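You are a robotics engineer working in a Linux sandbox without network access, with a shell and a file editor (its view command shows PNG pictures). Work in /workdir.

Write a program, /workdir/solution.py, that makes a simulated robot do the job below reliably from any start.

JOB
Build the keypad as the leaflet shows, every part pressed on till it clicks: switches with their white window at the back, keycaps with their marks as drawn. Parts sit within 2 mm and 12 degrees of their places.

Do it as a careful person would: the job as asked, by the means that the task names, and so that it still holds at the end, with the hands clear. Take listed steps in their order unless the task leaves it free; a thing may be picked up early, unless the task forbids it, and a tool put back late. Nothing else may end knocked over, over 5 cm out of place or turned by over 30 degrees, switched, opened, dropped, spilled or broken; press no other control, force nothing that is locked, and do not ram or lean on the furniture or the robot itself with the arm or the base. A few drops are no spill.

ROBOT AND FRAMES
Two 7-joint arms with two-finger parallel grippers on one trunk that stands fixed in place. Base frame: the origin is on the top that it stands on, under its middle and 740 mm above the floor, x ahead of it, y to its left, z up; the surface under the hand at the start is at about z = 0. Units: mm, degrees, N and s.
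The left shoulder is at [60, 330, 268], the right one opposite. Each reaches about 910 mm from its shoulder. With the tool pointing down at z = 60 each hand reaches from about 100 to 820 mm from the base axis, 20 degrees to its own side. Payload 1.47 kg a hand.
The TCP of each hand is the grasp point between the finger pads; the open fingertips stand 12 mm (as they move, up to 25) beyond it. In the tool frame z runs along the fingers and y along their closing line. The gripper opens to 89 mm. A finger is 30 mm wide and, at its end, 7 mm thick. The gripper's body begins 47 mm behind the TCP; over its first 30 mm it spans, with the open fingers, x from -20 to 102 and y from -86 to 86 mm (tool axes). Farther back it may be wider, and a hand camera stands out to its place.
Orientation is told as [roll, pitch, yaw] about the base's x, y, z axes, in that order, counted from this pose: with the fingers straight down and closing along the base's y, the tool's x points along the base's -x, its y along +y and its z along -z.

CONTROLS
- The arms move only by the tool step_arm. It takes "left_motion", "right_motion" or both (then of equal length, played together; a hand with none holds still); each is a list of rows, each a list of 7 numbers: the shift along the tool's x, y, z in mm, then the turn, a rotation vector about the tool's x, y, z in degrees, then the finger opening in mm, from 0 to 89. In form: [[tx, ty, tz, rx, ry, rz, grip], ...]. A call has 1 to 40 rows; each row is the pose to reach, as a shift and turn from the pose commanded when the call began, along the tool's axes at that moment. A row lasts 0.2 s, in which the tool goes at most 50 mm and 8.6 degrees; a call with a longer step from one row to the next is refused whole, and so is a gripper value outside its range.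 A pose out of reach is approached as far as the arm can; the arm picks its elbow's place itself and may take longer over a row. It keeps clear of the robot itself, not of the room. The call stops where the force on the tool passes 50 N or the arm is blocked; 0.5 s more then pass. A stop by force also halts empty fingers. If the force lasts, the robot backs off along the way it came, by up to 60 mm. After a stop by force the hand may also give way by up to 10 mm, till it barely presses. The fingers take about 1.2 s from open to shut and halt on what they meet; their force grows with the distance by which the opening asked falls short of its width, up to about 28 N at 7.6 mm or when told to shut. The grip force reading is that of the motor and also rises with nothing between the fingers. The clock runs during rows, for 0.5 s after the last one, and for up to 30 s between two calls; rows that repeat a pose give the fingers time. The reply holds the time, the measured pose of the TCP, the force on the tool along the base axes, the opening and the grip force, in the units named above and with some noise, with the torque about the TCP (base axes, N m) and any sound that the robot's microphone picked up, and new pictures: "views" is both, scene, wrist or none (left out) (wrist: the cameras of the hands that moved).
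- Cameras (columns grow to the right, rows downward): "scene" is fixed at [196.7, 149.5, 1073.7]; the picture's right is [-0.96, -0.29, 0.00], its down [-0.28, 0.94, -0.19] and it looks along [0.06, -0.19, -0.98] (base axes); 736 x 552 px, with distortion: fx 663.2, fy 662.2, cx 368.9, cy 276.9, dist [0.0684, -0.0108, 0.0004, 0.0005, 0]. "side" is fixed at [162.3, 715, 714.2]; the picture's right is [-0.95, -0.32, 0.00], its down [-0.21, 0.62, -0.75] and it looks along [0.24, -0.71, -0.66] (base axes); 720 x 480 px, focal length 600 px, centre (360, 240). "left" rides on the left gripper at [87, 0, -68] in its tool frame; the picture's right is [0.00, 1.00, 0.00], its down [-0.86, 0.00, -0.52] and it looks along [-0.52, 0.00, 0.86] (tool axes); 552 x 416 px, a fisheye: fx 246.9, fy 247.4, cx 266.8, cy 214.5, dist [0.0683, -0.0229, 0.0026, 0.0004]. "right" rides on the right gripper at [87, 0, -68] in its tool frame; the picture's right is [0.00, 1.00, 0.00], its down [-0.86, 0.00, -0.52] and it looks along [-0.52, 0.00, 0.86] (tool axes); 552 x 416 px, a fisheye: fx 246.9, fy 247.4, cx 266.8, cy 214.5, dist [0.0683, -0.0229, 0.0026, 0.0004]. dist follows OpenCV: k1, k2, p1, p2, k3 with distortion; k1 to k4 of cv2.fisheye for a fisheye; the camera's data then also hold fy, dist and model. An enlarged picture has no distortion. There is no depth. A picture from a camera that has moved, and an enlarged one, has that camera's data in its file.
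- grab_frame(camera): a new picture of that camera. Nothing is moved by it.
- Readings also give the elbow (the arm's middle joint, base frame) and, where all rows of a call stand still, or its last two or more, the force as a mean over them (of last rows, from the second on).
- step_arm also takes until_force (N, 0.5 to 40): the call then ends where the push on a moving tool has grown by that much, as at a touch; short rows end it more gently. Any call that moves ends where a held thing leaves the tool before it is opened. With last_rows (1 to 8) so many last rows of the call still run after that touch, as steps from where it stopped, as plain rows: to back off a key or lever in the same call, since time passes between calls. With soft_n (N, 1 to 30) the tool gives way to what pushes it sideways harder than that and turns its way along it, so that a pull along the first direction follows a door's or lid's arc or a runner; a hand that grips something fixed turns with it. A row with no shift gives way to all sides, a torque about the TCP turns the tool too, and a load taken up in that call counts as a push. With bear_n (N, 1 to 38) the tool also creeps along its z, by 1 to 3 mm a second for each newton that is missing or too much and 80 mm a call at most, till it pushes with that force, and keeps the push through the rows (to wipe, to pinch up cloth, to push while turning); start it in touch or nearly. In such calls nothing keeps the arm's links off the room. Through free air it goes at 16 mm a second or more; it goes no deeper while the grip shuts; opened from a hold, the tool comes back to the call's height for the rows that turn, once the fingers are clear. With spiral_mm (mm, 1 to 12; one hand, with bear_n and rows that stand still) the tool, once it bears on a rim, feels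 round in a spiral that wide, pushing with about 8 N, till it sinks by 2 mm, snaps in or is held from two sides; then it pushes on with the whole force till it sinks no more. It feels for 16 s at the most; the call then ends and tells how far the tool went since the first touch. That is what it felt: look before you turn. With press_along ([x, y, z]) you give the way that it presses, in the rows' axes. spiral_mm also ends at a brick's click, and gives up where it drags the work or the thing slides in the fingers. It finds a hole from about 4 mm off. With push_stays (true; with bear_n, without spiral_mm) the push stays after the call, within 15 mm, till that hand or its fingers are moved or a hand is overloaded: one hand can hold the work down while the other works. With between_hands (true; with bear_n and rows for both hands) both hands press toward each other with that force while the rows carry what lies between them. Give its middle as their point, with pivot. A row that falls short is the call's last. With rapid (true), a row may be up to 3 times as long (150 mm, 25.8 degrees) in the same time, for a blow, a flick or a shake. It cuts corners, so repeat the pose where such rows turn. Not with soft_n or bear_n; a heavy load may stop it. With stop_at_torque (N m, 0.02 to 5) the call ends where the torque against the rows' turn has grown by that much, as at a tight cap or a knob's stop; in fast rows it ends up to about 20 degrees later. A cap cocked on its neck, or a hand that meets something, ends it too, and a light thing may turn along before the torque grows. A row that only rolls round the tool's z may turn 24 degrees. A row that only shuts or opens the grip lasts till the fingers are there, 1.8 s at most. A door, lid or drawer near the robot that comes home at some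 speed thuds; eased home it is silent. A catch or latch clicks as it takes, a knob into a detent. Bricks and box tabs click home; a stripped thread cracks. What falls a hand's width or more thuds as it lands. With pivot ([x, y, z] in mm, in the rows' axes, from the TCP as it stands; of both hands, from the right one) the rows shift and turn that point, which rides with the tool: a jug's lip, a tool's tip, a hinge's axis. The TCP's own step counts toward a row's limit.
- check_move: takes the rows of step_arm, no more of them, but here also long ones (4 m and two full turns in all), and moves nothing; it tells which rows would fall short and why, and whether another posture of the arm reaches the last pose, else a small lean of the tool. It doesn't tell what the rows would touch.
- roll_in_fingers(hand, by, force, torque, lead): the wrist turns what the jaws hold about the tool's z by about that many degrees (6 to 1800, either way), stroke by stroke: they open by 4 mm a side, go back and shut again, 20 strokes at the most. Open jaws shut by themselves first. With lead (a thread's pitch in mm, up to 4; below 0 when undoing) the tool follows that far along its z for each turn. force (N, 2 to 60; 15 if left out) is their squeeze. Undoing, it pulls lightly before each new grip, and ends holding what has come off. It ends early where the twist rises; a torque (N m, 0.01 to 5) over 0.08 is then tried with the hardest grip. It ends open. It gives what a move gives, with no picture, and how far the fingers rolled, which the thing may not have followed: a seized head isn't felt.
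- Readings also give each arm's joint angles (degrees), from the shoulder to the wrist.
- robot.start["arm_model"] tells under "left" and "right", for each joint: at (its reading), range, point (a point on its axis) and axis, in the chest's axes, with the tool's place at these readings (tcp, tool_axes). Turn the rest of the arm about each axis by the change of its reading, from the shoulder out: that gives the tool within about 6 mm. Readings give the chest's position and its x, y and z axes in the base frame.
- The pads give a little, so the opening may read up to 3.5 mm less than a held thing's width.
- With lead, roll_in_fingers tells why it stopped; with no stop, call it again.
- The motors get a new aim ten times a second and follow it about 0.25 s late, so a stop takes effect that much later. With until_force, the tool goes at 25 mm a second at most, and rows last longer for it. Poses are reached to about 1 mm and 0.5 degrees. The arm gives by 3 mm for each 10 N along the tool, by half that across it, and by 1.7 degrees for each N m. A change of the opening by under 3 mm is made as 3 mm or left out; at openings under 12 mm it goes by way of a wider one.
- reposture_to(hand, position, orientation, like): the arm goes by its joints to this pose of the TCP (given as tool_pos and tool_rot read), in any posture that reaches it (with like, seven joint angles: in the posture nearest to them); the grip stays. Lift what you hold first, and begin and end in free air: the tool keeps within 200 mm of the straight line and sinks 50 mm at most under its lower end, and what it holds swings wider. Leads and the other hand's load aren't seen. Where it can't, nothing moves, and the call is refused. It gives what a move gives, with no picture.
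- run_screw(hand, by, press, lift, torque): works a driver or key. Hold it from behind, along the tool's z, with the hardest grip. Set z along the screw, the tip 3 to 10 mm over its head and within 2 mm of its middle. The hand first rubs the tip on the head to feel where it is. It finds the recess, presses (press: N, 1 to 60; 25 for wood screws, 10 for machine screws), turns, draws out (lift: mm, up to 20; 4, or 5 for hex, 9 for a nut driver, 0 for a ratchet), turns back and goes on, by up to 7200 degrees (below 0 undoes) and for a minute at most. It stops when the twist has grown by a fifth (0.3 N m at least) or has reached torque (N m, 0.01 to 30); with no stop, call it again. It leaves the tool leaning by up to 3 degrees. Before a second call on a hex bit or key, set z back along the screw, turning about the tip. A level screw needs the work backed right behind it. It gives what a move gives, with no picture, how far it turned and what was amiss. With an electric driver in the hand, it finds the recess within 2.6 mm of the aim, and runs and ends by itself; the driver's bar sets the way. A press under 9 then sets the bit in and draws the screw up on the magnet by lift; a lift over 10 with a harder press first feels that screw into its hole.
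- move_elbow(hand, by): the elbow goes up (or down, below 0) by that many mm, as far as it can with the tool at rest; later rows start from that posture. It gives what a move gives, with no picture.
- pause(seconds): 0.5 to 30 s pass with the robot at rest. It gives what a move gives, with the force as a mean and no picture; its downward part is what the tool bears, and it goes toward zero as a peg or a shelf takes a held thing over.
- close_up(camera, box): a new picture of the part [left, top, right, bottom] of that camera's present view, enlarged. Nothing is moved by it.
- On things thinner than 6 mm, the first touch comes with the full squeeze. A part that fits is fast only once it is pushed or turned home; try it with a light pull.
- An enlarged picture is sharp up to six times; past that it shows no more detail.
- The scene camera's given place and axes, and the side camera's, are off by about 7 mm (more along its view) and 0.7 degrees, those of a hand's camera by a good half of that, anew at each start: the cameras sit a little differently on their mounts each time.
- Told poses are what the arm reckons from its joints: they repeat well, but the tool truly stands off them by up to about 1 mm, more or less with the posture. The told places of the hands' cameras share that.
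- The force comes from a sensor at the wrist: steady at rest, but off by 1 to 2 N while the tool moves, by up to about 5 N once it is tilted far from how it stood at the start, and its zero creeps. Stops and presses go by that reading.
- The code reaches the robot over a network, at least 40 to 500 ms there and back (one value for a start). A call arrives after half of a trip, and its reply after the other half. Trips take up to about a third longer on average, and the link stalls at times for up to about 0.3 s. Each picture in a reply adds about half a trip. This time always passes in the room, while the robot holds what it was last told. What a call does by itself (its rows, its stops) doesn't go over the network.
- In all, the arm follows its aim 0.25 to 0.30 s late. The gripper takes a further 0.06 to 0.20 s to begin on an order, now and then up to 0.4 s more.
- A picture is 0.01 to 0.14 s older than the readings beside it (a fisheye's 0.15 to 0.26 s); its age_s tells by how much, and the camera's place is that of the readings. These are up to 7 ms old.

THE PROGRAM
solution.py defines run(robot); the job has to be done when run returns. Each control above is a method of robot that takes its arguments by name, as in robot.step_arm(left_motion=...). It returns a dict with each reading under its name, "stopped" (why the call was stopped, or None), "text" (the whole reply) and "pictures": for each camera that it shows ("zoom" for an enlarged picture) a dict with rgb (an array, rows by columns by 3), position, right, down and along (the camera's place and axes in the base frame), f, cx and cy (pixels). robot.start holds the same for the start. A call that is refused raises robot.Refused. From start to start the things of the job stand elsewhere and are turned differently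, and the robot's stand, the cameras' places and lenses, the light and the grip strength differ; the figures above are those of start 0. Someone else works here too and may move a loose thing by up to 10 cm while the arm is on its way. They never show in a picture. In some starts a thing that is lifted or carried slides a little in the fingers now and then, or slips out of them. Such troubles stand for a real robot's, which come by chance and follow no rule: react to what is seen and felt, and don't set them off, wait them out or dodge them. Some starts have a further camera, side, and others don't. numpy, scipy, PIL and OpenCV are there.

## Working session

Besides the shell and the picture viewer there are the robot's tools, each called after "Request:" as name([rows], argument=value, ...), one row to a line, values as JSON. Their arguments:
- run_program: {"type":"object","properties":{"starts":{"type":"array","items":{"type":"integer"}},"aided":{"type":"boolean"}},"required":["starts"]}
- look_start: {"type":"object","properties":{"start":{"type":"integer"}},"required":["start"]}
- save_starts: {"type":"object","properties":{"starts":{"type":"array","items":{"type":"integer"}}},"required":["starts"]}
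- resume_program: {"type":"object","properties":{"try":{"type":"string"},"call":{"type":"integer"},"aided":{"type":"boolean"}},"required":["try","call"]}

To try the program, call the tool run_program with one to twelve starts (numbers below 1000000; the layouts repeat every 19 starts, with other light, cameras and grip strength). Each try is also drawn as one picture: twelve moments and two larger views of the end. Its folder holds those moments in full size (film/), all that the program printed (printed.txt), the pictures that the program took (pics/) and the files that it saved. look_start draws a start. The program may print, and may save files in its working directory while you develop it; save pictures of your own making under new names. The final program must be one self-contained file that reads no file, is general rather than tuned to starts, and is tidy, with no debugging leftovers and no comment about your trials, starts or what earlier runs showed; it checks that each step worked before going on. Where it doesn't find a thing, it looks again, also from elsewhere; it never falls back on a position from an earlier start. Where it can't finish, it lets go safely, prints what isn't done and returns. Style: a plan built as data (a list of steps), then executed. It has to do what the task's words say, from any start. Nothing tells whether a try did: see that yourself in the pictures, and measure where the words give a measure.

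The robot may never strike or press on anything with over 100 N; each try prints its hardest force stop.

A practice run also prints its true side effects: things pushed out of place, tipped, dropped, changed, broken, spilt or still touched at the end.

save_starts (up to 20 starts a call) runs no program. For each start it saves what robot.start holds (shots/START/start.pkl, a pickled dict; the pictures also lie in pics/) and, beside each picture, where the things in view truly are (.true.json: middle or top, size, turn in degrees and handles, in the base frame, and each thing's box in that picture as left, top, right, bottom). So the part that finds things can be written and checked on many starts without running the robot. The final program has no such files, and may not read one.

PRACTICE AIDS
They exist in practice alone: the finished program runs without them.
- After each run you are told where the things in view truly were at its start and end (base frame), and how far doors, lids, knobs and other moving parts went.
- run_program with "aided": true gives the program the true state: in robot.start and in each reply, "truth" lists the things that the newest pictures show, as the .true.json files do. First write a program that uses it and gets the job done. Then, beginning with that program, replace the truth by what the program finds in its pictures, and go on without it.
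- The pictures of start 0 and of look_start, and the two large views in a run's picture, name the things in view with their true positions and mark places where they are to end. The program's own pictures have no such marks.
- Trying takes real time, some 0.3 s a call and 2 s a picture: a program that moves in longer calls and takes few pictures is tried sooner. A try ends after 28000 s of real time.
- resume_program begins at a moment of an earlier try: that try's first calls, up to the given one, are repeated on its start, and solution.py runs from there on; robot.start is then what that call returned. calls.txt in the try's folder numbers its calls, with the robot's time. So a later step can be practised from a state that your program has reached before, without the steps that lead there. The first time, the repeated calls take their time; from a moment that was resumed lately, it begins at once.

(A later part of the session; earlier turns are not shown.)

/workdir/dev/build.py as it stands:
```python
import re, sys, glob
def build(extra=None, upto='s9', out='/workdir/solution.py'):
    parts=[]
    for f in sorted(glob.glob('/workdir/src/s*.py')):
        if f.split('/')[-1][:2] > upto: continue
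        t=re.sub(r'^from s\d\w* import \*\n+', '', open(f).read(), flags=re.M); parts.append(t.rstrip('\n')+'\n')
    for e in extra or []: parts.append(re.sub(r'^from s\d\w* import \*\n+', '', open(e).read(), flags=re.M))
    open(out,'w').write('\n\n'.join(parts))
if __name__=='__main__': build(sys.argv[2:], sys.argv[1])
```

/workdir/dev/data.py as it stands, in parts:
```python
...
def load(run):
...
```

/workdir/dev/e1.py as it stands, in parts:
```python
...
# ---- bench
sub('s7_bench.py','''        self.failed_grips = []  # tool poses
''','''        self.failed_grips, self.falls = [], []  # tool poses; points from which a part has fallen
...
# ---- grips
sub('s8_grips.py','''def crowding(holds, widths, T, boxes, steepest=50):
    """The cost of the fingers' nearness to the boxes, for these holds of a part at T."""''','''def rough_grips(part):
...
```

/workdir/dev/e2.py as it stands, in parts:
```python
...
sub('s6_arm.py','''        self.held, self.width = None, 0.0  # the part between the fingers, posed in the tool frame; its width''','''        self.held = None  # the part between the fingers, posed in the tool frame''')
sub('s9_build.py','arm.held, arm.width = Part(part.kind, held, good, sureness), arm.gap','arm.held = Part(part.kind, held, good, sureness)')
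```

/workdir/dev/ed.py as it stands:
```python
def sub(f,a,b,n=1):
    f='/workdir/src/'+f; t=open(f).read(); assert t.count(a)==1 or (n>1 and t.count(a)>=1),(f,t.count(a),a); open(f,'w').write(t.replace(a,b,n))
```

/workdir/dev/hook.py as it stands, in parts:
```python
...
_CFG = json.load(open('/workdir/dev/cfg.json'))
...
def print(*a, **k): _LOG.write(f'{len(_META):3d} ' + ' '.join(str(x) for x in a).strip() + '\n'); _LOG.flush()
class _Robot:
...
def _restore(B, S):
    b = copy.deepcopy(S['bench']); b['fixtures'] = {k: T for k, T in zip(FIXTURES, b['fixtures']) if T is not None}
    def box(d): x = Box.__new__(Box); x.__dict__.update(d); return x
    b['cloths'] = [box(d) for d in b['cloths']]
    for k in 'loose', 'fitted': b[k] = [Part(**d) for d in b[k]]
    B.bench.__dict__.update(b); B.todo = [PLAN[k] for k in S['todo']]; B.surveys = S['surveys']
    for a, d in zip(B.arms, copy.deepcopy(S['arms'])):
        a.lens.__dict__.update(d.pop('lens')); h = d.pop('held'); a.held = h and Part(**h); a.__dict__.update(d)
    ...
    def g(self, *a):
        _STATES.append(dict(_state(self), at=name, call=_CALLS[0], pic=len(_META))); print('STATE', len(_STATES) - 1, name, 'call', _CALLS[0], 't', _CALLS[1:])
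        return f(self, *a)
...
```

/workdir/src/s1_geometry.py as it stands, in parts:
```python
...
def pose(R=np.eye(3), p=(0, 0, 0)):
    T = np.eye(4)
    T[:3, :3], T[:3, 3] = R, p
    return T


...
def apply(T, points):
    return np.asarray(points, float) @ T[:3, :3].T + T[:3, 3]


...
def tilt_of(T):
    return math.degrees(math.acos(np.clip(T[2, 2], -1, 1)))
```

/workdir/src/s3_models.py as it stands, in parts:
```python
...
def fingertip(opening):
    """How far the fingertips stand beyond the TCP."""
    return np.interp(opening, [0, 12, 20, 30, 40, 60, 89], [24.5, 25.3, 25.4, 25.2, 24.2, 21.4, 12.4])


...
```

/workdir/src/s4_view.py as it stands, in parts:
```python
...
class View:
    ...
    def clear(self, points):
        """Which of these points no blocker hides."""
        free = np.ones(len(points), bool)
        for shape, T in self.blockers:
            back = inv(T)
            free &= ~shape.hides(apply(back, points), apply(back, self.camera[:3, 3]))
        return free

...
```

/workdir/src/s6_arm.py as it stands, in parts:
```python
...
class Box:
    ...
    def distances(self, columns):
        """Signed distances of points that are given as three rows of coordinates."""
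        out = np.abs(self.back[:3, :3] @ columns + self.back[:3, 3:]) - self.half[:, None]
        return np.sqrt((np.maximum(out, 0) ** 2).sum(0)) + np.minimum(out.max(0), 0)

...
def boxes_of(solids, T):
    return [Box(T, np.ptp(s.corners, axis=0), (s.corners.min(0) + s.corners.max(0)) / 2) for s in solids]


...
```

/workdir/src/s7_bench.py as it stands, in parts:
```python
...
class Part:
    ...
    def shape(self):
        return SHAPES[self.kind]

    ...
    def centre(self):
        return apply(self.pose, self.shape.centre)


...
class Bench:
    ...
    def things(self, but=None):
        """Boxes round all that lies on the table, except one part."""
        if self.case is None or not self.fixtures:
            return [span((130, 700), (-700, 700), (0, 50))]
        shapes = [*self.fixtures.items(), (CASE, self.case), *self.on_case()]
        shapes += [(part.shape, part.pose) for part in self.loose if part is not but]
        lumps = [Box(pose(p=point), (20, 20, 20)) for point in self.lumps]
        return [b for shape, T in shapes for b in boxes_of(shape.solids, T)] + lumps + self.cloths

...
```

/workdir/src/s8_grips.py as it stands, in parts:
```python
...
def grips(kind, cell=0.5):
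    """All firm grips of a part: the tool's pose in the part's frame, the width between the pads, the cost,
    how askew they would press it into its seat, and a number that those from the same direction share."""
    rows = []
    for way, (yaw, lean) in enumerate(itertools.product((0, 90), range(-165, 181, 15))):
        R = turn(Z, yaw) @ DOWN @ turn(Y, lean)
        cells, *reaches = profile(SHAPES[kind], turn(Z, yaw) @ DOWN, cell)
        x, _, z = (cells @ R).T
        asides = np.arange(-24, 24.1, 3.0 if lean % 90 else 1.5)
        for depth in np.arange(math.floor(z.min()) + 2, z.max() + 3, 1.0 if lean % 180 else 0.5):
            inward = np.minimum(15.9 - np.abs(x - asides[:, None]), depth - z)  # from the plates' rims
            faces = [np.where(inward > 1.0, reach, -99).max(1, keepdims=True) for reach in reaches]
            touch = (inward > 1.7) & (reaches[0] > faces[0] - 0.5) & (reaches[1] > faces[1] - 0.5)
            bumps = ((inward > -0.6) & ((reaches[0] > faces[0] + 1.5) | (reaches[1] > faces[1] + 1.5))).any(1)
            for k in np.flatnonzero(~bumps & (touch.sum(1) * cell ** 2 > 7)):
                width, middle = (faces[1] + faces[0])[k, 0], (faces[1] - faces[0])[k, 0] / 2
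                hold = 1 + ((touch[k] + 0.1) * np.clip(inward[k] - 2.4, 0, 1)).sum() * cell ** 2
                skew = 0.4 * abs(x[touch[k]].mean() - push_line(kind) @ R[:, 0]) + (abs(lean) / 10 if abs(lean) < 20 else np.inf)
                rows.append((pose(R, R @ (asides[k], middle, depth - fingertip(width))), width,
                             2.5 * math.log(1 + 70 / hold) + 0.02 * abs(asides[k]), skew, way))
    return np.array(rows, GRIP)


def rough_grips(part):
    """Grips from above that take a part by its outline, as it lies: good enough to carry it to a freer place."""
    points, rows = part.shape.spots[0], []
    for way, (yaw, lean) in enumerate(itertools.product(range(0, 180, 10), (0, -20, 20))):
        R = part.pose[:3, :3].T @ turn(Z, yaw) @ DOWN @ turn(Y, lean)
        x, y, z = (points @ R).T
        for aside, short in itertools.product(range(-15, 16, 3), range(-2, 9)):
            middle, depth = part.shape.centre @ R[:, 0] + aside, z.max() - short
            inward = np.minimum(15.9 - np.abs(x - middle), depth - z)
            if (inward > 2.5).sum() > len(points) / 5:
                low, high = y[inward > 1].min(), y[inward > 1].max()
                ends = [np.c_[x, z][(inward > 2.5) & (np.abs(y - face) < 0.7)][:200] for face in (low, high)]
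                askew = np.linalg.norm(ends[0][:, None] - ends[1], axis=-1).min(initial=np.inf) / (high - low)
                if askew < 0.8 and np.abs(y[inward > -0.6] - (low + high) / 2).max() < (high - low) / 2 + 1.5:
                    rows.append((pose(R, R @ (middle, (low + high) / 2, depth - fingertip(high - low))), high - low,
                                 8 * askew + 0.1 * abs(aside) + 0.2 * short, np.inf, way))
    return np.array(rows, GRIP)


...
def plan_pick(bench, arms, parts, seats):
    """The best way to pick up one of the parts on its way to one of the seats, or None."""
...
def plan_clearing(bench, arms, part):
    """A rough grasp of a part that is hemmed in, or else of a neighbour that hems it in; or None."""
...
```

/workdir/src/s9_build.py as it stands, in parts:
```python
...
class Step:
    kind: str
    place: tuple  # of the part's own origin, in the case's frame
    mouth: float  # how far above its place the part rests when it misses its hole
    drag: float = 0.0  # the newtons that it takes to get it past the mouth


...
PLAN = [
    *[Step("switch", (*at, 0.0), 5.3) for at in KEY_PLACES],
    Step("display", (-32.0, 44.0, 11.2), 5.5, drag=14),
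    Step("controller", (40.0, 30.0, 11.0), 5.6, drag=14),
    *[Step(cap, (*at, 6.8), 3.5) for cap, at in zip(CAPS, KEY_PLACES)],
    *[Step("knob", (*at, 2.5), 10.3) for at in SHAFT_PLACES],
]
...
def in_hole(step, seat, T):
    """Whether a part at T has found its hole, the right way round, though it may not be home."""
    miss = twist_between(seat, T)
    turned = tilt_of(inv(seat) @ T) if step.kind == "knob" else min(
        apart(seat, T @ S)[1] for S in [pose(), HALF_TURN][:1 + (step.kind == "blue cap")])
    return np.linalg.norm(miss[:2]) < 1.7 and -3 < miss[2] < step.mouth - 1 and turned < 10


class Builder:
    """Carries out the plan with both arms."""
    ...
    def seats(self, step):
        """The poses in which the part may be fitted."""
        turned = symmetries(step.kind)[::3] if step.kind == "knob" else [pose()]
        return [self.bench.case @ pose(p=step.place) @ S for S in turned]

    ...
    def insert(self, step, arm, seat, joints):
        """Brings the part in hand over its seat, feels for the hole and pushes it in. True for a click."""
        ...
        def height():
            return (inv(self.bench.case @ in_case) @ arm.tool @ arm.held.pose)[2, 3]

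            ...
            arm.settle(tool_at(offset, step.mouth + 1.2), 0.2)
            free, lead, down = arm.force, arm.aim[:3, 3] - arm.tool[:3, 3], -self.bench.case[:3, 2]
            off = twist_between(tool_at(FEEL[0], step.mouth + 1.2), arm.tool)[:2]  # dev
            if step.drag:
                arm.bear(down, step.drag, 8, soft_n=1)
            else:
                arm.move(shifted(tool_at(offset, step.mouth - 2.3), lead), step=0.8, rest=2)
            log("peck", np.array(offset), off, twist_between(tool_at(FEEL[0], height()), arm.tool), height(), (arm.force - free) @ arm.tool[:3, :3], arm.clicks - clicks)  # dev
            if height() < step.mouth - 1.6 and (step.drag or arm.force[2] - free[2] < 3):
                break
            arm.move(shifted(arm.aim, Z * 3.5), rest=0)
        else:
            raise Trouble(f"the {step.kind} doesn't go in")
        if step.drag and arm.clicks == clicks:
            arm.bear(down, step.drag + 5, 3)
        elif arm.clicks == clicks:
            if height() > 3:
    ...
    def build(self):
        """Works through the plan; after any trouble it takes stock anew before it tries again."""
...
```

View /workdir/dev/v.png

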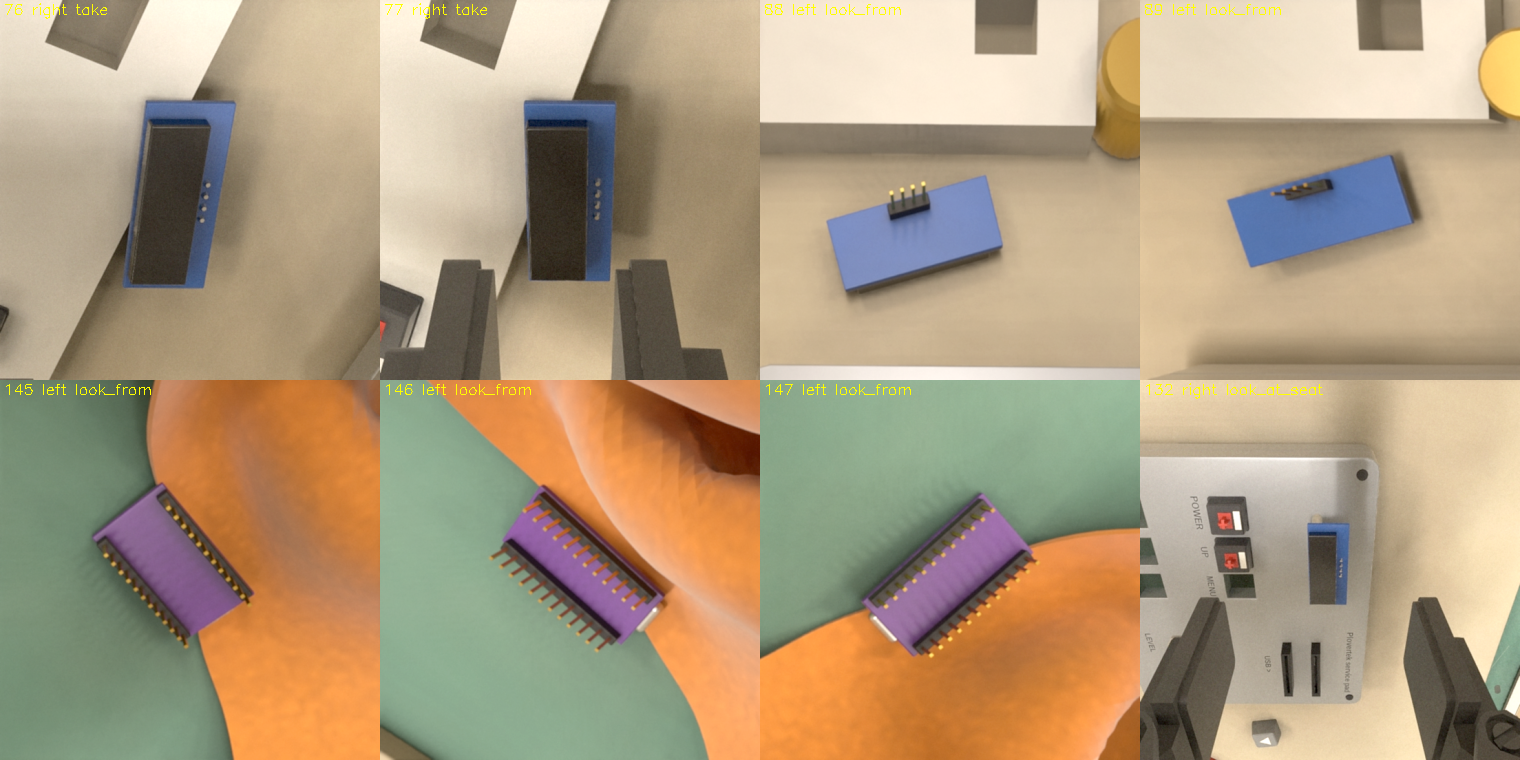

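```bash
cd /workdir/dev; cat > e3.py <<'EOF'
from ed import sub
f='s9_build.py'
sub(f,'''    drag: float = 0.0  # the newtons that it takes to get it past the mouth
''','''    inside: float  # the height above its place below which it has found its hole
    drag: float = 0.0  # the newtons that it takes to get it there
''')
sub(f,'(*at, 0.0), 5.3)','(*at, 0.0), 5.3, 3.7)')
sub(f,'11.2), 5.5, drag=14)','11.2), 5.5, 3.9, drag=14)')
sub(f,'11.0), 5.6, drag=14)','11.0), 5.6, 4.0, drag=14)')
sub(f,'(*at, 6.8), 3.5)','(*at, 7.0), 3.4, 2.7, drag=13)')
sub(f,'(*at, 2.5), 10.3)','(*at, 2.5), 10.3, 8.9)')
sub(f,'''            if height() < step.mouth - 1.6 and (step.drag or arm.force[2] - free[2] < 3):''','''            if arm.clicks > clicks or (height() < step.inside and (step.drag or arm.force[2] - free[2] < 3)):''')
sub(f,'-3 < miss[2] < step.mouth - 1 and','-3 < miss[2] < step.inside + 0.7 and')
sub('s8_grips.py','''            for k in np.flatnonzero(~bumps & (touch.sum(1) * cell ** 2 > 7)):''','''            firm = (touch.sum(1) * cell ** 2 > 7) & (touch & (inward > 3.2)).any(1) & ((faces[0] + faces[1])[:, 0] > 5)
            for k in np.flatnonzero(firm & ~bumps):''')
sub('s8_grips.py','''            if (inward > 2.5).sum() > len(points) / 5:''','''            if (inward > 3).sum() > len(points) / 5:''')
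sub('s7_bench.py','''        """Boxes round all that lies on the table, except one part."""''','''        """Boxes round all that lies on the table, except one part and any cloth that it lies on."""''')
sub('s7_bench.py','''        return [b for shape, T in shapes for b in boxes_of(shape.solids, T)] + lumps + self.cloths''','''        cloths = [box for box in self.cloths if not but or box.distances(but.centre[:, None]) > 45]
        return [box for shape, T in shapes for box in boxes_of(shape.solids, T)] + lumps + cloths''')
EOF
python e3.py; cd ..; python dev/build.py s9 dev/hook.py; cat > dev/st.py <<'EOF'
import sys, os, pickle, importlib.util
os.makedirs('/tmp/w',exist_ok=True); os.chdir('/tmp/w'); sys.path.insert(0,'/workdir/dev')
from build import build
build(['/workdir/dev/hook.py'],out='/tmp/w/sol.py'); sys.path.insert(0,'/tmp/w')
import sol, builtins
from sol import *
sol.print=builtins.print; print=builtins.print; sol._CFG.clear()
def state(run,k):
    start,S=pickle.load(open(f'/workdir/runs/{run}/states.pkl','rb'))
    class R: Refused=Exception
    R.start=start; B=Builder(R()); sol._restore(B,S[k]); return B
def desc(g):
    if g is None: return None
    h=g.hold; tip=apply(h,(0,0,fingertip(g.width))); T=g.part.pose@h
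    return f"{g.arm.side[0]} {g.part.kind} c{g.cost:.1f} w{g.width:.1f} tip{tip.round(1)} lean{math.degrees(math.acos(-h[2,2])):.0f} ax{'xy'[int(abs(h[1,1])>.7)]} tool{math.degrees(math.acos(-T[2,2])):.0f} J3,5={g.joints[2]:.0f},{g.joints[4]:.0f}"
if __name__=='__main__':
    B=state(sys.argv[1],int(sys.argv[2])); s=B.todo[0]; P=[p for p in B.bench.loose if p.kind==s.kind]
    print([(p.centre.round(),round(tilt_of(p.pose))) for p in P]); print(desc(plan_pick(B.bench,B.arms,P,B.seats(s)[::2]))); print(desc(plan_clearing(B.bench,B.arms,P[0])))
EOF
python dev/st.py 021_start10 15; dev/lg 021_start10 'STATE' 74 91;  python dev/st.py 021_start10 5; python dev/st.py 021_start10 7; cd dev; time python t_grip.py
```

```text
[(array([385., 351.,   7.]), 169)]
l controller c12.0 w15.9 tip[ 1.5  0.  -3.5] lean180 axy tool11 J3,5=-1,-33
r controller c3.5 w35.9 tip[  5.4 -15.1   2.4] lean170 axx tool20 J3,5=12,-13
 75 STATE 5 pick_one call 277 t [439.3]
 77 STATE 6 take_stock call 294 t [464.7]
 90 STATE 7 pick_one call 337 t [527.2]
[(array([327.,  85.,  15.]), 10)]
None
r display c1.8 w42.6 tip[ 4.2 12.  -4.5] lean10 axx tool0 J3,5=3,-2
[(array([332.,  70.,  14.]), 178)]
l display c30.1 w39.9 tip[-0.  -4.5  4. ] lean180 axx tool2 J3,5=3,1
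l display c0.9 w41.2 tip[ 0.3 -2.9  3.2] lean178 axx tool0 J3,5=0,-0
== 57 layout 0
switch [256. 295.] t99 r c15.2 w13.6 tip[  0.   0. -15.] lean90 axx tool9 J3,5=47,-44 -> HAND l c1.0 w14.3 tip[6. 0. 2.] lean0 axy tool70 J3,5=5,-41 giver z[-0.7 -0.1 -0.7] J3,5=2,20 2s
switch [405. 101.] t82 l c17.4 w14.4 tip[-0.  -3.5  3.5] lean45 axx tool37 J3,5=-16,-58 -> SETDOWN 1s
display NO PLAN [(array([472., 112.,  13.]), 3)]
== 58 layout 1
switch [247. 370.] t99 l c13.0 w13.6 tip[  6.   0. -15.] lean90 axy tool9 J3,5=-12,157 -> HAND r c0.9 w14.3 tip[6. 0. 2.] lean0 axy tool70 J3,5=-2,-39 giver z[-0.7  0.1 -0.7] J3,5=3,19 2s
display [434. 121.] t31 r c9.1 w39.9 tip[ 0.  11.1 -5. ] lean15 axx tool16 J3,5=-2,18 1s
control [441. 272.] t1 l c7.2 w17.8 tip[ 6.  0. -3.] lean0 axy tool1 J3,5=11,-2 1s
yellow  [ 176. -226.] t0 l c9.0 w17.0 tip[-1.6  0.   5.6] lean15 axy tool15 J3,5=39,-13 1s
knob [ 373. -324.] t86 r c14.8 w19.7 tip[ 0.   0.  -7.5] lean90 axy tool4 J3,5=4,-9 -> HAND l c1.1 w19.9 tip[0.  0.  9.5] lean0 axx tool70 J3,5=-7,-42 giver z[-0.7 -0.1 -0.7] J3,5=0,21 3s
== 59 layout 2
switch [197. 238.] t33 r c13.2 w15.6 tip[16.3  0.   4.9] lean45 axy tool12 J3,5=30,-16 -> SETDOWN 1s
display [472.  94.] t30 r c7.0 w39.9 tip[ 0.  13.5 -3.5] lean0 axx tool30 J3,5=-7,-11 0s
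== 61 layout 4
switch [396. 226.] t99 r c13.4 w13.6 tip[ -0.  -1. -15.] lean90 axx tool9 J3,5=4,6 -> HAND l c1.0 w14.3 tip[6. 0. 2.] lean0 axy tool70 J3,5=5,-41 giver z[-0.7 -0.1 -0.7] J3,5=2,20 2s
display NO PLAN [(array([472., 149.,  13.]), 4)]
control [324. 307.] t174 r c13.5 w15.9 tip[ 1.5  0.  -3.5] lean180 axy tool6 J3,5=27,-34 -> HAND l c2.5 w17.8 tip[ 0.   0.  -2.5] lean0 axy tool90 J3,5=-1,102 giver z[-0.  1.  0.] J3,5=1,100 1s
== 62 layout 5
switch [231. 340.] t0 l c8.1 w14.4 tip[4.5 0.  1.5] lean0 axy tool0 J3,5=-53,160 0s
switch [397. 321.] t99 l c16.6 w13.6 tip[  1.   0. -15.] lean90 axy tool9 J3,5=-27,-159 -> HAND r c1.0 w14.3 tip[6. 0. 2.] lean0 axy tool70 J3,5=4,-41 giver z[-0.7  0.1 -0.7] J3,5=2,20 2s
display NO PLAN [(array([408., 238.,  13.]), 21)]
control [435. 390.] t21 l c5.6 w17.8 tip[ 0.  0. -3.] lean0 axy tool21 J3,5=4,31 0s
== 63 layout 6
switch [288. 130.] t0 r c8.0 w14.5 tip[8.2 0.  4.3] lean15 axy tool15 J3,5=-1,28 1s
switch [179. 277.] t1 r c10.2 w15.6 tip[ 0.   6.8 -2.3] lean15 axx tool16 J3,5=28,-5 -> SETDOWN 1s
switch [354. 217.] t99 r c12.6 w13.6 tip[  0.   0. -15.] lean90 axy tool9 J3,5=-1,-5 -> HAND l c0.9 w14.3 tip[6. 0. 2.] lean0 axy tool20 J3,5=-3,26 giver z[ 0.4  0.9 -0.3] J3,5=2,-39 2s
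display [361. 123.] t31 l c8.0 w39.9 tip[ 0.  13.5 -3.5] lean0 axx tool31 J3,5=-4,-30 0s
control [433. 340.] t23 l c8.4 w17.8 tip[ 0.8  0.  -2.9] lean15 axy tool8 J3,5=8,17 -> SETDOWN 1s
blue ca [ 385. -317.] t40 r c9.3 w17.0 tip[7.4 0.  7.2] lean15 axy tool25 J3,5=-20,40 0s
== 64 layout 7
switch [395. 217.] t0 r c8.4 w14.5 tip[8.2 0.  4.3] lean15 axy tool15 J3,5=4,16 0s
switch [289. 287.] t33 l c11.3 w14.5 tip[-0.  -0.5  1.9] lean15 axx tool18 J3,5=-3,-139 -> SETDOWN 1s
control [405. 300.] t173 l c12.4 w15.9 tip[ 1.5  0.  -3.5] lean180 axy tool7 J3,5=-10,3 -> HAND r c2.5 w17.8 tip[ 0.   0.  -2.5] lean0 axy tool90 J3,5=-0,102 giver z[-0. -1.  0.] J3,5=0,100 1s
== 65 layout 8
switch [182. 254.] t148 l c11.0 w13.6 tip[-0.  0.  1.] lean180 axy tool32 J3,5=3,19 -> HAND r c2.8 w14.3 tip[6. 0. 2.] lean0 axy tool90 J3,5=9,100 giver z[-0. -1. -0.] J3,5=-1,101 2s
display [399. 114.] t30 l c9.6 w39.9 tip[ 0.  13.5 -2.5] lean0 axx tool30 J3,5=-4,-68 0s
control [484. 184.] t6 r c6.2 w17.8 tip[ 0.  0. -2.] lean0 axy tool6 J3,5=2,0 0s
blue ca [ 350. -368.] t40 r c9.5 w17.0 tip[0.  4.5 3.5] lean0 axx tool40 J3,5=-3,34 -> SETDOWN 1s
yellow  [ 256. -357.] t1 l c7.6 w17.0 tip[1.6 0.  5.6] lean15 axy tool15 J3,5=22,-5 1s
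== 69 layout 12
switch [247. 140.] t1 l c7.5 w14.2 tip[6.  0.  2.5] lean0 axy tool1 J3,5=3,2 0s
switch [278. 369.] t147 l c11.3 w13.6 tip[-0. -0.  1.] lean180 axx tool33 J3,5=13,39 -> HAND r c3.2 w14.3 tip[6. 0. 2.] lean0 axy tool90 J3,5=6,75 giver z[ 0.4 -0.9  0. ] J3,5=-4,141 2s
display [484.  63.] t30 r c8.5 w39.9 tip[ 0.  13.7 -6.8] lean15 axx tool15 J3,5=2,10 0s
yellow  [ 196. -268.] t98 l c16.5 w18.0 tip[-0.6  0.  -9.5] lean105 axy tool7 J3,5=50,-39 -> HAND r c1.2 w16.4 tip[0. 0. 6.] lean0 axx tool70 J3,5=-6,-41 giver z[-0.8 -0.1 -0.6] J3,5=-2,32 2s
== 73 layout 16
switch [397. 166.] t99 r c14.0 w13.6 tip[  2.   0. -15.] lean90 axy tool9 J3,5=1,4 -> HAND l c1.0 w14.3 tip[6. 0. 2.] lean0 axy tool70 J3,5=4,-41 giver z[-0.7 -0.1 -0.7] J3,5=2,20 1s
switch [186. 242.] t128 r c16.9 w13.6 tip[-0.5  0.  -1.9] lean165 axy tool37 J3,5=20,25 -> HAND l c2.2 w14.4 tip[6.  0.  1.5] lean0 axy tool70 J3,5=-5,-40 giver z[-0.4  0.9  0.1] J3,5=-13,81 1s
display [478.  71.] t30 l c7.1 w39.9 tip[ 0.  13.5 -3.5] lean0 axx tool30 J3,5=1,-41 0s
control [468. 251.] t1 l c8.2 w17.8 tip[-16.5   0.   -5.5] lean0 axy tool1 J3,5=1,-3 -> SETDOWN 0s
yellow  [ 188. -300.] t0 l c8.1 w17.5 tip[-7.9  0.   5.2] lean15 axy tool15 J3,5=27,-7 0s
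real	0m57.583s
user	1m45.676s
sys	0m4.500s
```

```bash
cd /workdir; echo '{}' > dev/cfg.json; python dev/build.py s9 dev/hook.py
```

```text
(no output)
```

Request:
run_program(starts=[0,4,8,1], aided=true)

```text
start 0: the program ran to its end; ended at 1754 s after 1257 calls; force stops 0; side effects: none; picture: runs/022_start0/film.png
truly, at the start (base frame, mm): keypad case middle [390.0, -42.0, 26.0], turned 146.0 degrees; key switch middle [256.0, 294.0, 8.0], turned -6.0 degrees; key switch middle [238.0, 159.0, 17.0], turned -34.0 degrees; key switch middle [236.0, 66.0, 17.0], turned 9.0 degrees; key switch middle [355.0, 215.0, 19.0], turned 0.0 degrees; key switch middle [355.0, 165.0, 19.0], turned 0.0 degrees; key switch middle [406.0, 100.0, 16.0], turned 124.0 degrees; red keycap middle [393.0, -213.0, 13.0], turned 147.0 degrees; white keycap middle [295.0, -173.0, 13.0], turned -9.0 degrees; blue keycap middle [347.0, -331.0, 13.0], turned 101.0 degrees; yellow keycap middle [270.0, -292.0, 13.0], turned -13.0 degrees; grey keycap middle [335.0, -178.0, 13.0], turned -100.0 degrees; green keycap middle [280.0, -245.0, 13.0], turned -90.0 degrees; knurled knob middle [356.0, -258.0, 16.0], turned -73.0 degrees; knurled knob middle [500.0, -335.0, 16.0], turned -61.0 degrees; controller module middle [331.0, 272.0, 14.0], turned -80.0 degrees
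truly, at the end (base frame, mm): keypad case middle [391.0, -41.0, 26.0], turned 145.0 degrees; key switch middle [425.0, -15.0, 31.0], turned 145.0 degrees; key switch middle [456.0, -37.0, 31.0], turned 145.0 degrees; key switch middle [416.0, -61.0, 31.0], turned 145.0 degrees; key switch middle [432.0, -72.0, 31.0], turned 145.0 degrees; key switch middle [401.0, -50.0, 31.0], turned 145.0 degrees; key switch middle [441.0, -26.0, 31.0], turned 145.0 degrees; red keycap middle [432.0, -72.0, 42.0], turned 145.0 degrees; white keycap middle [416.0, -61.0, 42.0], turned 145.0 degrees; blue keycap middle [401.0, -50.0, 42.0], turned 145.0 degrees; yellow keycap middle [456.0, -37.0, 42.0], turned 145.0 degrees; grey keycap middle [441.0, -26.0, 42.0], turned 146.0 degrees; green keycap middle [425.0, -15.0, 42.0], turned 145.0 degrees; knurled knob middle [391.0, 1.0, 40.0], turned -136.0 degrees; knurled knob middle [367.0, 18.0, 40.0], turned -14.0 degrees; controller module middle [341.0, -42.0, 40.0], turned 144.0 degrees
100 Trouble: the switch isn't as it was.
127 Trouble: the fingers didn't shut on the switch as they should.
142 Trouble: the switch isn't as it was.
278 The keypad is built.

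start 4: the program ran to its end; ended at 1290 s after 1005 calls; force stops 0; side effects: none; picture: runs/022_start4/film.png
truly, at the start (base frame, mm): keypad case middle [377.0, 15.0, 26.0], turned -174.0 degrees; key switch middle [231.0, 215.0, 17.0], turned -151.0 degrees; key switch middle [284.0, 166.0, 19.0], turned 0.0 degrees; key switch middle [272.0, 50.0, 17.0], turned 171.0 degrees; key switch middle [397.0, 226.0, 16.0], turned -103.0 degrees; key switch middle [354.0, 166.0, 19.0], turned 0.0 degrees; key switch middle [354.0, 116.0, 19.0], turned 0.0 degrees; red keycap middle [366.0, -248.0, 13.0], turned -26.0 degrees; white keycap middle [260.0, -212.0, 13.0], turned -74.0 degrees; blue keycap middle [419.0, -322.0, 13.0], turned -12.0 degrees; yellow keycap middle [254.0, -409.0, 5.0], turned -24.0 degrees; grey keycap middle [396.0, -167.0, 13.0], turned 176.0 degrees; green keycap middle [250.0, -251.0, 13.0], turned 123.0 degrees; knurled knob middle [335.0, -169.0, 16.0], turned -5.0 degrees; knurled knob middle [459.0, -286.0, 16.0], turned -177.0 degrees; controller module middle [325.0, 307.0, 5.0], turned -3.0 degrees
truly, at the end (base frame, mm): keypad case middle [378.0, 15.0, 26.0], turned -174.0 degrees; key switch middle [405.0, 59.0, 31.0], turned -174.0 degrees; key switch middle [410.0, 17.0, 31.0], turned -174.0 degrees; key switch middle [391.0, 15.0, 31.0], turned -174.0 degrees; key switch middle [386.0, 57.0, 31.0], turned -174.0 degrees; key switch middle [424.0, 61.0, 31.0], turned -174.0 degrees; key switch middle [428.0, 19.0, 31.0], turned -174.0 degrees; red keycap middle [428.0, 19.0, 42.0], turned -175.0 degrees; white keycap middle [410.0, 17.0, 42.0], turned -174.0 degrees; blue keycap middle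 [391.0, 15.0, 42.0], turned 6.0 degrees; yellow keycap middle [424.0, 61.0, 42.0], turned -174.0 degrees; grey keycap middle [405.0, 59.0, 42.0], turned -174.0 degrees; green keycap middle [386.0, 57.0, 42.0], turned -174.0 degrees; knurled knob middle [350.0, 47.0, 40.0], turned 139.0 degrees; knurled knob middle [320.0, 43.0, 40.0], turned -158.0 degrees; controller module middle [341.0, -19.0, 39.0], turned -174.0 degrees
146 Trouble: the red cap isn't as it was.
223 The keypad is built.

start 8: the program ran to its end; ended at 1470 s after 1144 calls; force stops 1, the hardest at 50 N; side effects: none; picture: runs/022_start8/film.png
truly, at the start (base frame, mm): keypad case middle [345.0, -31.0, 26.0], turned 100.0 degrees; key switch middle [183.0, 254.0, 8.0], turned -162.0 degrees; key switch middle [285.0, 165.0, 19.0], turned 0.0 degrees; key switch middle [219.0, 55.0, 17.0], turned 32.0 degrees; key switch middle [355.0, 215.0, 19.0], turned 0.0 degrees; key switch middle [355.0, 165.0, 19.0], turned 0.0 degrees; key switch middle [355.0, 115.0, 19.0], turned 0.0 degrees; red keycap middle [419.0, -248.0, 13.0], turned -179.0 degrees; white keycap middle [246.0, -207.0, 13.0], turned 50.0 degrees; blue keycap middle [349.0, -368.0, 10.0], turned -165.0 degrees; yellow keycap middle [255.0, -357.0, 13.0], turned -151.0 degrees; grey keycap middle [352.0, -164.0, 13.0], turned 93.0 degrees; green keycap middle [260.0, -257.0, 13.0], turned 28.0 degrees; knurled knob middle [503.0, -249.0, 16.0], turned 19.0 degrees; knurled knob middle [404.0, -297.0, 16.0], turned 19.0 degrees; controller module middle [484.0, 184.0, 15.0], turned 118.0 degrees
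truly, at the end (base frame, mm): keypad case middle [309.0, -62.0, 26.0], turned 116.0 degrees; key switch middle [352.0, -56.0, 31.0], turned 116.0 degrees; key switch middle [313.0, -75.0, 31.0], turned 116.0 degrees; key switch middle [330.0, -109.0, 31.0], turned 116.0 degrees; key switch middle [368.0, -90.0, 31.0], turned 116.0 degrees; key switch middle [360.0, -73.0, 31.0], turned 116.0 degrees; key switch middle [321.0, -92.0, 31.0], turned 116.0 degrees; red keycap middle [330.0, -109.0, 42.0], turned 116.0 degrees; white keycap middle [321.0, -92.0, 42.0], turned 116.0 degrees; blue keycap middle [313.0, -75.0, 42.0], turned -64.0 degrees; yellow keycap middle [368.0, -90.0, 42.0], turned 117.0 degrees; grey keycap middle [360.0, -73.0, 42.0], turned 116.0 degrees; green keycap middle [352.0, -56.0, 42.0], turned 116.0 degrees; knurled knob middle [316.0, 1.0, 40.0], turned -50.0 degrees; knurled knob middle [329.0, -26.0, 40.0], turned -84.0 degrees; controller module middle [264.0, -39.0, 39.0], turned 116.0 degrees
110 Trouble: the fingers didn't shut on the switch as they should.
126 Trouble: the left arm was stopped on its way: stopped (left hand): the force on the to
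195 Trouble: the blue cap slipped out of the left hand.
260 The keypad is built.

start 1: the program ran to its end; ended at 1662 s after 1129 calls; force stops 0; side effects: none; picture: runs/022_start1/film.png
truly, at the start (base frame, mm): keypad case middle [249.0, -1.0, 26.0], turned -36.0 degrees; key switch middle [248.0, 370.0, 8.0], turned 90.0 degrees; key switch middle [183.0, 228.0, 17.0], turned 0.0 degrees; key switch middle [179.0, 128.0, 17.0], turned -11.0 degrees; key switch middle [343.0, 294.0, 17.0], turned 54.0 degrees; key switch middle [346.0, 218.0, 17.0], turned -91.0 degrees; key switch middle [360.0, 169.0, 17.0], turned -71.0 degrees; red keycap middle [290.0, -195.0, 13.0], turned -90.0 degrees; white keycap middle [209.0, -149.0, 13.0], turned -83.0 degrees; blue keycap middle [290.0, -250.0, 13.0], turned -90.0 degrees; yellow keycap middle [176.0, -226.0, 13.0], turned 24.0 degrees; grey keycap middle [290.0, -140.0, 13.0], turned -90.0 degrees; green keycap middle [230.0, -195.0, 13.0], turned -90.0 degrees; knurled knob middle [410.0, -205.0, 16.0], turned 178.0 degrees; knurled knob middle [373.0, -324.0, 10.0], turned 12.0 degrees; controller module middle [442.0, 271.0, 14.0], turned 39.0 degrees
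truly, at the end (base frame, mm): keypad case middle [248.0, -2.0, 26.0], turned -36.0 degrees; key switch middle [214.0, -27.0, 31.0], turned -36.0 degrees; key switch middle [239.0, 8.0, 31.0], turned -37.0 degrees; key switch middle [183.0, -4.0, 31.0], turned -37.0 degrees; key switch middle [209.0, 30.0, 31.0], turned -36.0 degrees; key switch middle [224.0, 19.0, 31.0], turned -36.0 degrees; key switch middle [198.0, -16.0, 31.0], turned -36.0 degrees; red keycap middle [209.0, 30.0, 42.0], turned -36.0 degrees; white keycap middle [224.0, 19.0, 42.0], turned -36.0 degrees; blue keycap middle [239.0, 8.0, 42.0], turned -36.0 degrees; yellow keycap middle [183.0, -4.0, 42.0], turned -36.0 degrees; grey keycap middle [198.0, -16.0, 42.0], turned -36.0 degrees; green keycap middle [214.0, -27.0, 42.0], turned -37.0 degrees; knurled knob middle [248.0, -43.0, 40.0], turned 120.0 degrees; knurled knob middle [272.0, -61.0, 40.0], turned -58.0 degrees; controller module middle [299.0, -1.0, 41.0], turned -36.0 degrees
 67 Trouble: the fingers didn't shut on the switch as they should.
114 Trouble: the fingers didn't shut on the switch as they should.
141 Trouble: the fingers didn't shut on the switch as they should.
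250 The keypad is built.
```

```bash
cd /workdir; P='pick |held|set down|Trouble|REPLY|shut|refit|inspect|handover|arrived|refused'; for a in "0 98 100" "0 125 127" "0 140 142" "8 108 110" "8 123 126" "1 65 67" "1 112 114" "1 139 141" "4 144 146"; do set -- $a; echo "-- $1"; W=175 dev/lg 022_start$1 "$P" $2 $3 | grep -v "as much as was asked"; done
```

```text
-- 0
 98 inspect 3 [255.06 4.93 15.53] switch 0.76 0.04 [253.64 18.87 15.06] 98.64 -81.36
 98 pick right switch [253.45 19.99 14.88] 98.64 10.24 13.6 [5.98 0. -15.] [1. 0. -0.]
100 refit 0.44 0.04 [0.81 0.13 -0.75 0.14 -0.47 -0.27]
100 Trouble: the switch isn't as it was.
-- 0
125 pick left switch [256.35 294.14 7.64] 98.68 14.97 13.6 [-0. -0.02 -15.] [0. 1. -0.]
127 refit 0.8 0.81 [0.18 0.21 0.26 -0.27 0.21 -0.21]
127 arrived [0.41 0.26 -0.43 0.05 0.14 -0.02] [0.3 0.3 -0.2]
127 shut [-0.68 0.87 0.51 0.07 0.14 -0.12] 15.7 13.6 [0.36 0.13 -0.22]
127 Trouble: the fingers didn't shut on the switch as they should.
-- 0
140 inspect 3 [256.5 295.5 5.] switch 0.82 0.05 [256.52 293.13 7.94] 98.75 -6.09
140 pick left switch [405.8 100.33 15.83] 82.17 16.78 14.38 [-0. -3.56 3.56] [0. 0.71 -0.71]
142 refit 0.83 0.8 [0.01 0.68 0.54 -14.56 -0.24 0.08]
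142 Trouble: the switch isn't as it was.
-- 8
108 pick right switch [182.62 254.31 8.2] 148.02 10.87 13.6 [-0. 0. 0.98] [-0. 0. 1.]
108 REPLY right 605 ['head pan, tilt: [-2.4, 60.7]']
108 REPLY right 606 ['head pan, tilt: [-2.4, 60.7]']
108 REPLY right 609 ['head pan, tilt: [-2.4, 60.7]']
108 REPLY right 610 ['head pan, tilt: [-2.4, 60.7]']
109 REPLY right 612 ['head pan, tilt: [-2.4, 60.7]']
110 refit 0.64 0.53 [0.99 0.53 2.58 -0. -0.44 -0.76]
110 REPLY right 613 ['head pan, tilt: [-2.4, 60.7]']
110 REPLY right 615 ['head pan, tilt: [-2.4, 60.7]']
110 arrived [-0.06 0.12 -0.97 -0.07 -0.06 -0.16] [0.7 -0.8 2.7]
110 REPLY right 616 ['head pan, tilt: [-2.4, 60.7]']
110 REPLY right 617 ['head pan, tilt: [-2.4, 60.7]']
110 REPLY right 618 ['head pan, tilt: [-2.4, 60.7]']
110 REPLY right 619 ['head pan, tilt: [-2.4, 60.7]']
110 REPLY right 620 ['head pan, tilt: [-2.4, 60.7]']
110 REPLY right 621 ['head pan, tilt: [-2.4, 60.7]']
110 shut [-0.17 -0.13 -0.9 -0.12 -0.06 -0.08] 15.6 13.6 [1.27 -2.23 7.06]
110 REPLY right 623 ['head pan, tilt: [-2.4, 60.7]']
110 REPLY right 624 ['head pan, tilt: [-2.4, 60.7]']
110 Trouble: the fingers didn't shut on the switch as they should.
110 REPLY right 626 ['head pan, tilt: [-2.4, 60.7]']
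110 REPLY right 628 ['head pan, tilt: [-2.4, 60.7]']
110 REPLY right 630 ['head pan, tilt: [-2.4, 60.7]']
110 REPLY right 631 ['head pan, tilt: [-2.4, 60.7]']
-- 8
123 inspect 3 [184.5 255. 5.] switch 0.71 0.04 [182.94 254.25 9.16] 147.74 -162.5
123 pick left switch [182.36 254.07 8.19] 147.74 12.82 13.6 [12. 0. 0.98] [-0. 0. 1.]
123 REPLY left 690 ['head pan, tilt: [-2.4, 60.7]']
123 REPLY left 691 ['head pan, tilt: [-2.4, 60.7]']
123 REPLY left 692 ['head pan, tilt: [-2.4, 60.7]']
123 REPLY left 693 ['head pan, tilt: [-2.4, 60.7]']
124 REPLY left 694 ['head pan, tilt: [-2.4, 60.7]']
125 refit 0.73 0.76 [0.23 0. -0.73 0.32 0.09 0.07]
125 REPLY left 696 ['head pan, tilt: [-2.4, 60.7]']
125 REPLY left 698 ['head pan, tilt: [-2.4, 60.7]']
125 arrived [-0.3 -0.04 0.25 0.05 0.15 0.1] [-0.3 -0.2 -0.1]
125 REPLY left 699 ['head pan, tilt: [-2.4, 60.7]']
125 REPLY left 700 ['head pan, tilt: [-2.4, 60.7]']
125 REPLY left 701 ['head pan, tilt: [-2.4, 60.7]']
125 REPLY left 702 ['head pan, tilt: [-2.4, 60.7]']
125 REPLY left 703 ['head pan, tilt: [-2.4, 60.7]']
125 REPLY left 704 ['head pan, tilt: [-2.4, 60.7]']
125 shut [-0.21 -1.06 0.31 0.05 0.15 0.1] 13.7 13.6 [-0.2 0.01 0.37]
125 REPLY left 705 ['head pan, tilt: [-2.4, 60.7]']
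125 REPLY left 707 ['head pan, tilt: [-2.4, 60.7]']
126 held 13.7 [-0.7 -0.11 1.33] [-0.36 -0.23 0.26] 0.65 [0.65, 0.64, 0.65]
126 handover left [0.01 -1. -0.] 14.3 [6. 0. 2.03] [0. 0. -1.]
126 refused it found no way there; nothing moved left [17. -32. -9. 166. 10. 75. -157.] [3. 13. 22. 144. -4. -5. -52.] [1. -20. -0. 95. -0. 105. 0.]
126 REPLY left 711 ['head pan, tilt: [-2.4, 60.7]']
126 REPLY left 713 ['head pan, tilt: [-2.4, 60.7]']
126 REPLY left 715 ['head pan, tilt: [-2.4, 60.7]', 'stops so far: 1, the hardest at 50 N', 'stopped (left hand): the force on the tool passed its limit at 50 N (the readings 
126 Trouble: the left arm was stopped on its way: stopped (left hand): the force on the tool passed its limit at 50 N (the readings are from after the stop); the commanded pos
126 REPLY left 716 ['head pan, tilt: [-2.4, 60.7]', 'stops so far: 1, the hardest at 50 N']
126 REPLY left 718 ['head pan, tilt: [-2.4, 60.7]', 'stops so far: 1, the hardest at 50 N']
126 REPLY left 720 ['head pan, tilt: [-2.4, 60.7]', 'stops so far: 1, the hardest at 50 N']
126 REPLY left 723 ['head pan, tilt: [-2.4, 60.7]', 'stops so far: 1, the hardest at 50 N']
126 REPLY left 724 ['head pan, tilt: [-2.4, 60.7]', 'stops so far: 1, the hardest at 50 N']
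-- 1
 65 inspect 3 [373.5 -324. 5.] knob 0.84 0.19 [372.51 -316. 9.55] 86.31 -161.17
 65 pick right switch [359.6 169.96 17.35] 0.01 3.67 14.38 [0. 0. 1.53] [0. 0. -1.]
 67 refit 0.84 0.84 [1.3 0.02 -0.34 -0.17 0.09 -0.12]
 67 arrived [0.12 0.21 -0.11 -0.27 -0.1 -0.15] [0.4 0. 0.3]
 67 shut [0.12 0.21 -0.11 -0.27 -0.1 -0.15] 0.0 14.38 [0.41 -0.06 0.37]
 67 Trouble: the fingers didn't shut on the switch as they should.
-- 1
112 pick right switch [357.93 123.21 15.98] 98.79 10.37 13.6 [-5.98 0. -15.] [-1. 0. -0.]
114 refit 0.77 0.75 [-1.4 -0.41 0.59 -0.14 -0.6 0.1]
114 arrived [-0.34 -0.06 0.04 0.07 0.01 -0.12] [-0.1 -0.3 0.1]
114 shut [-0.25 -0. 0.05 0.07 0.01 -0.12] 15.7 13.6 [0.18 -0.17 0.03]
114 Trouble: the fingers didn't shut on the switch as they should.
-- 1
139 pick left switch [247.4 369.64 7.8] 99.57 12.94 13.6 [5.98 0. -15.] [1. 0. -0.]
141 refit 0.82 0.83 [-0.14 0.49 0.22 -0.59 -1.19 0.35]
141 arrived [0.3 0.28 -0.36 -0.02 -0.32 -0.04] [-0.6 0.2 -0.3]
141 shut [1.25 -0.41 0.51 -0.01 0.18 0.06] 15.7 13.6 [-0.51 -0.07 0.25]
141 Trouble: the fingers didn't shut on the switch as they should.
-- 4
144 pick left red cap [365.59 -248.13 13.27] 0.08 2.48 17.36 [0. 0. 2.07] [0. 0. -1.]
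146 refit 0.49 0.04 [0.78 0.33 0.52 0.55 -0.79 -0.09]
146 Trouble: the red cap isn't as it was.
```

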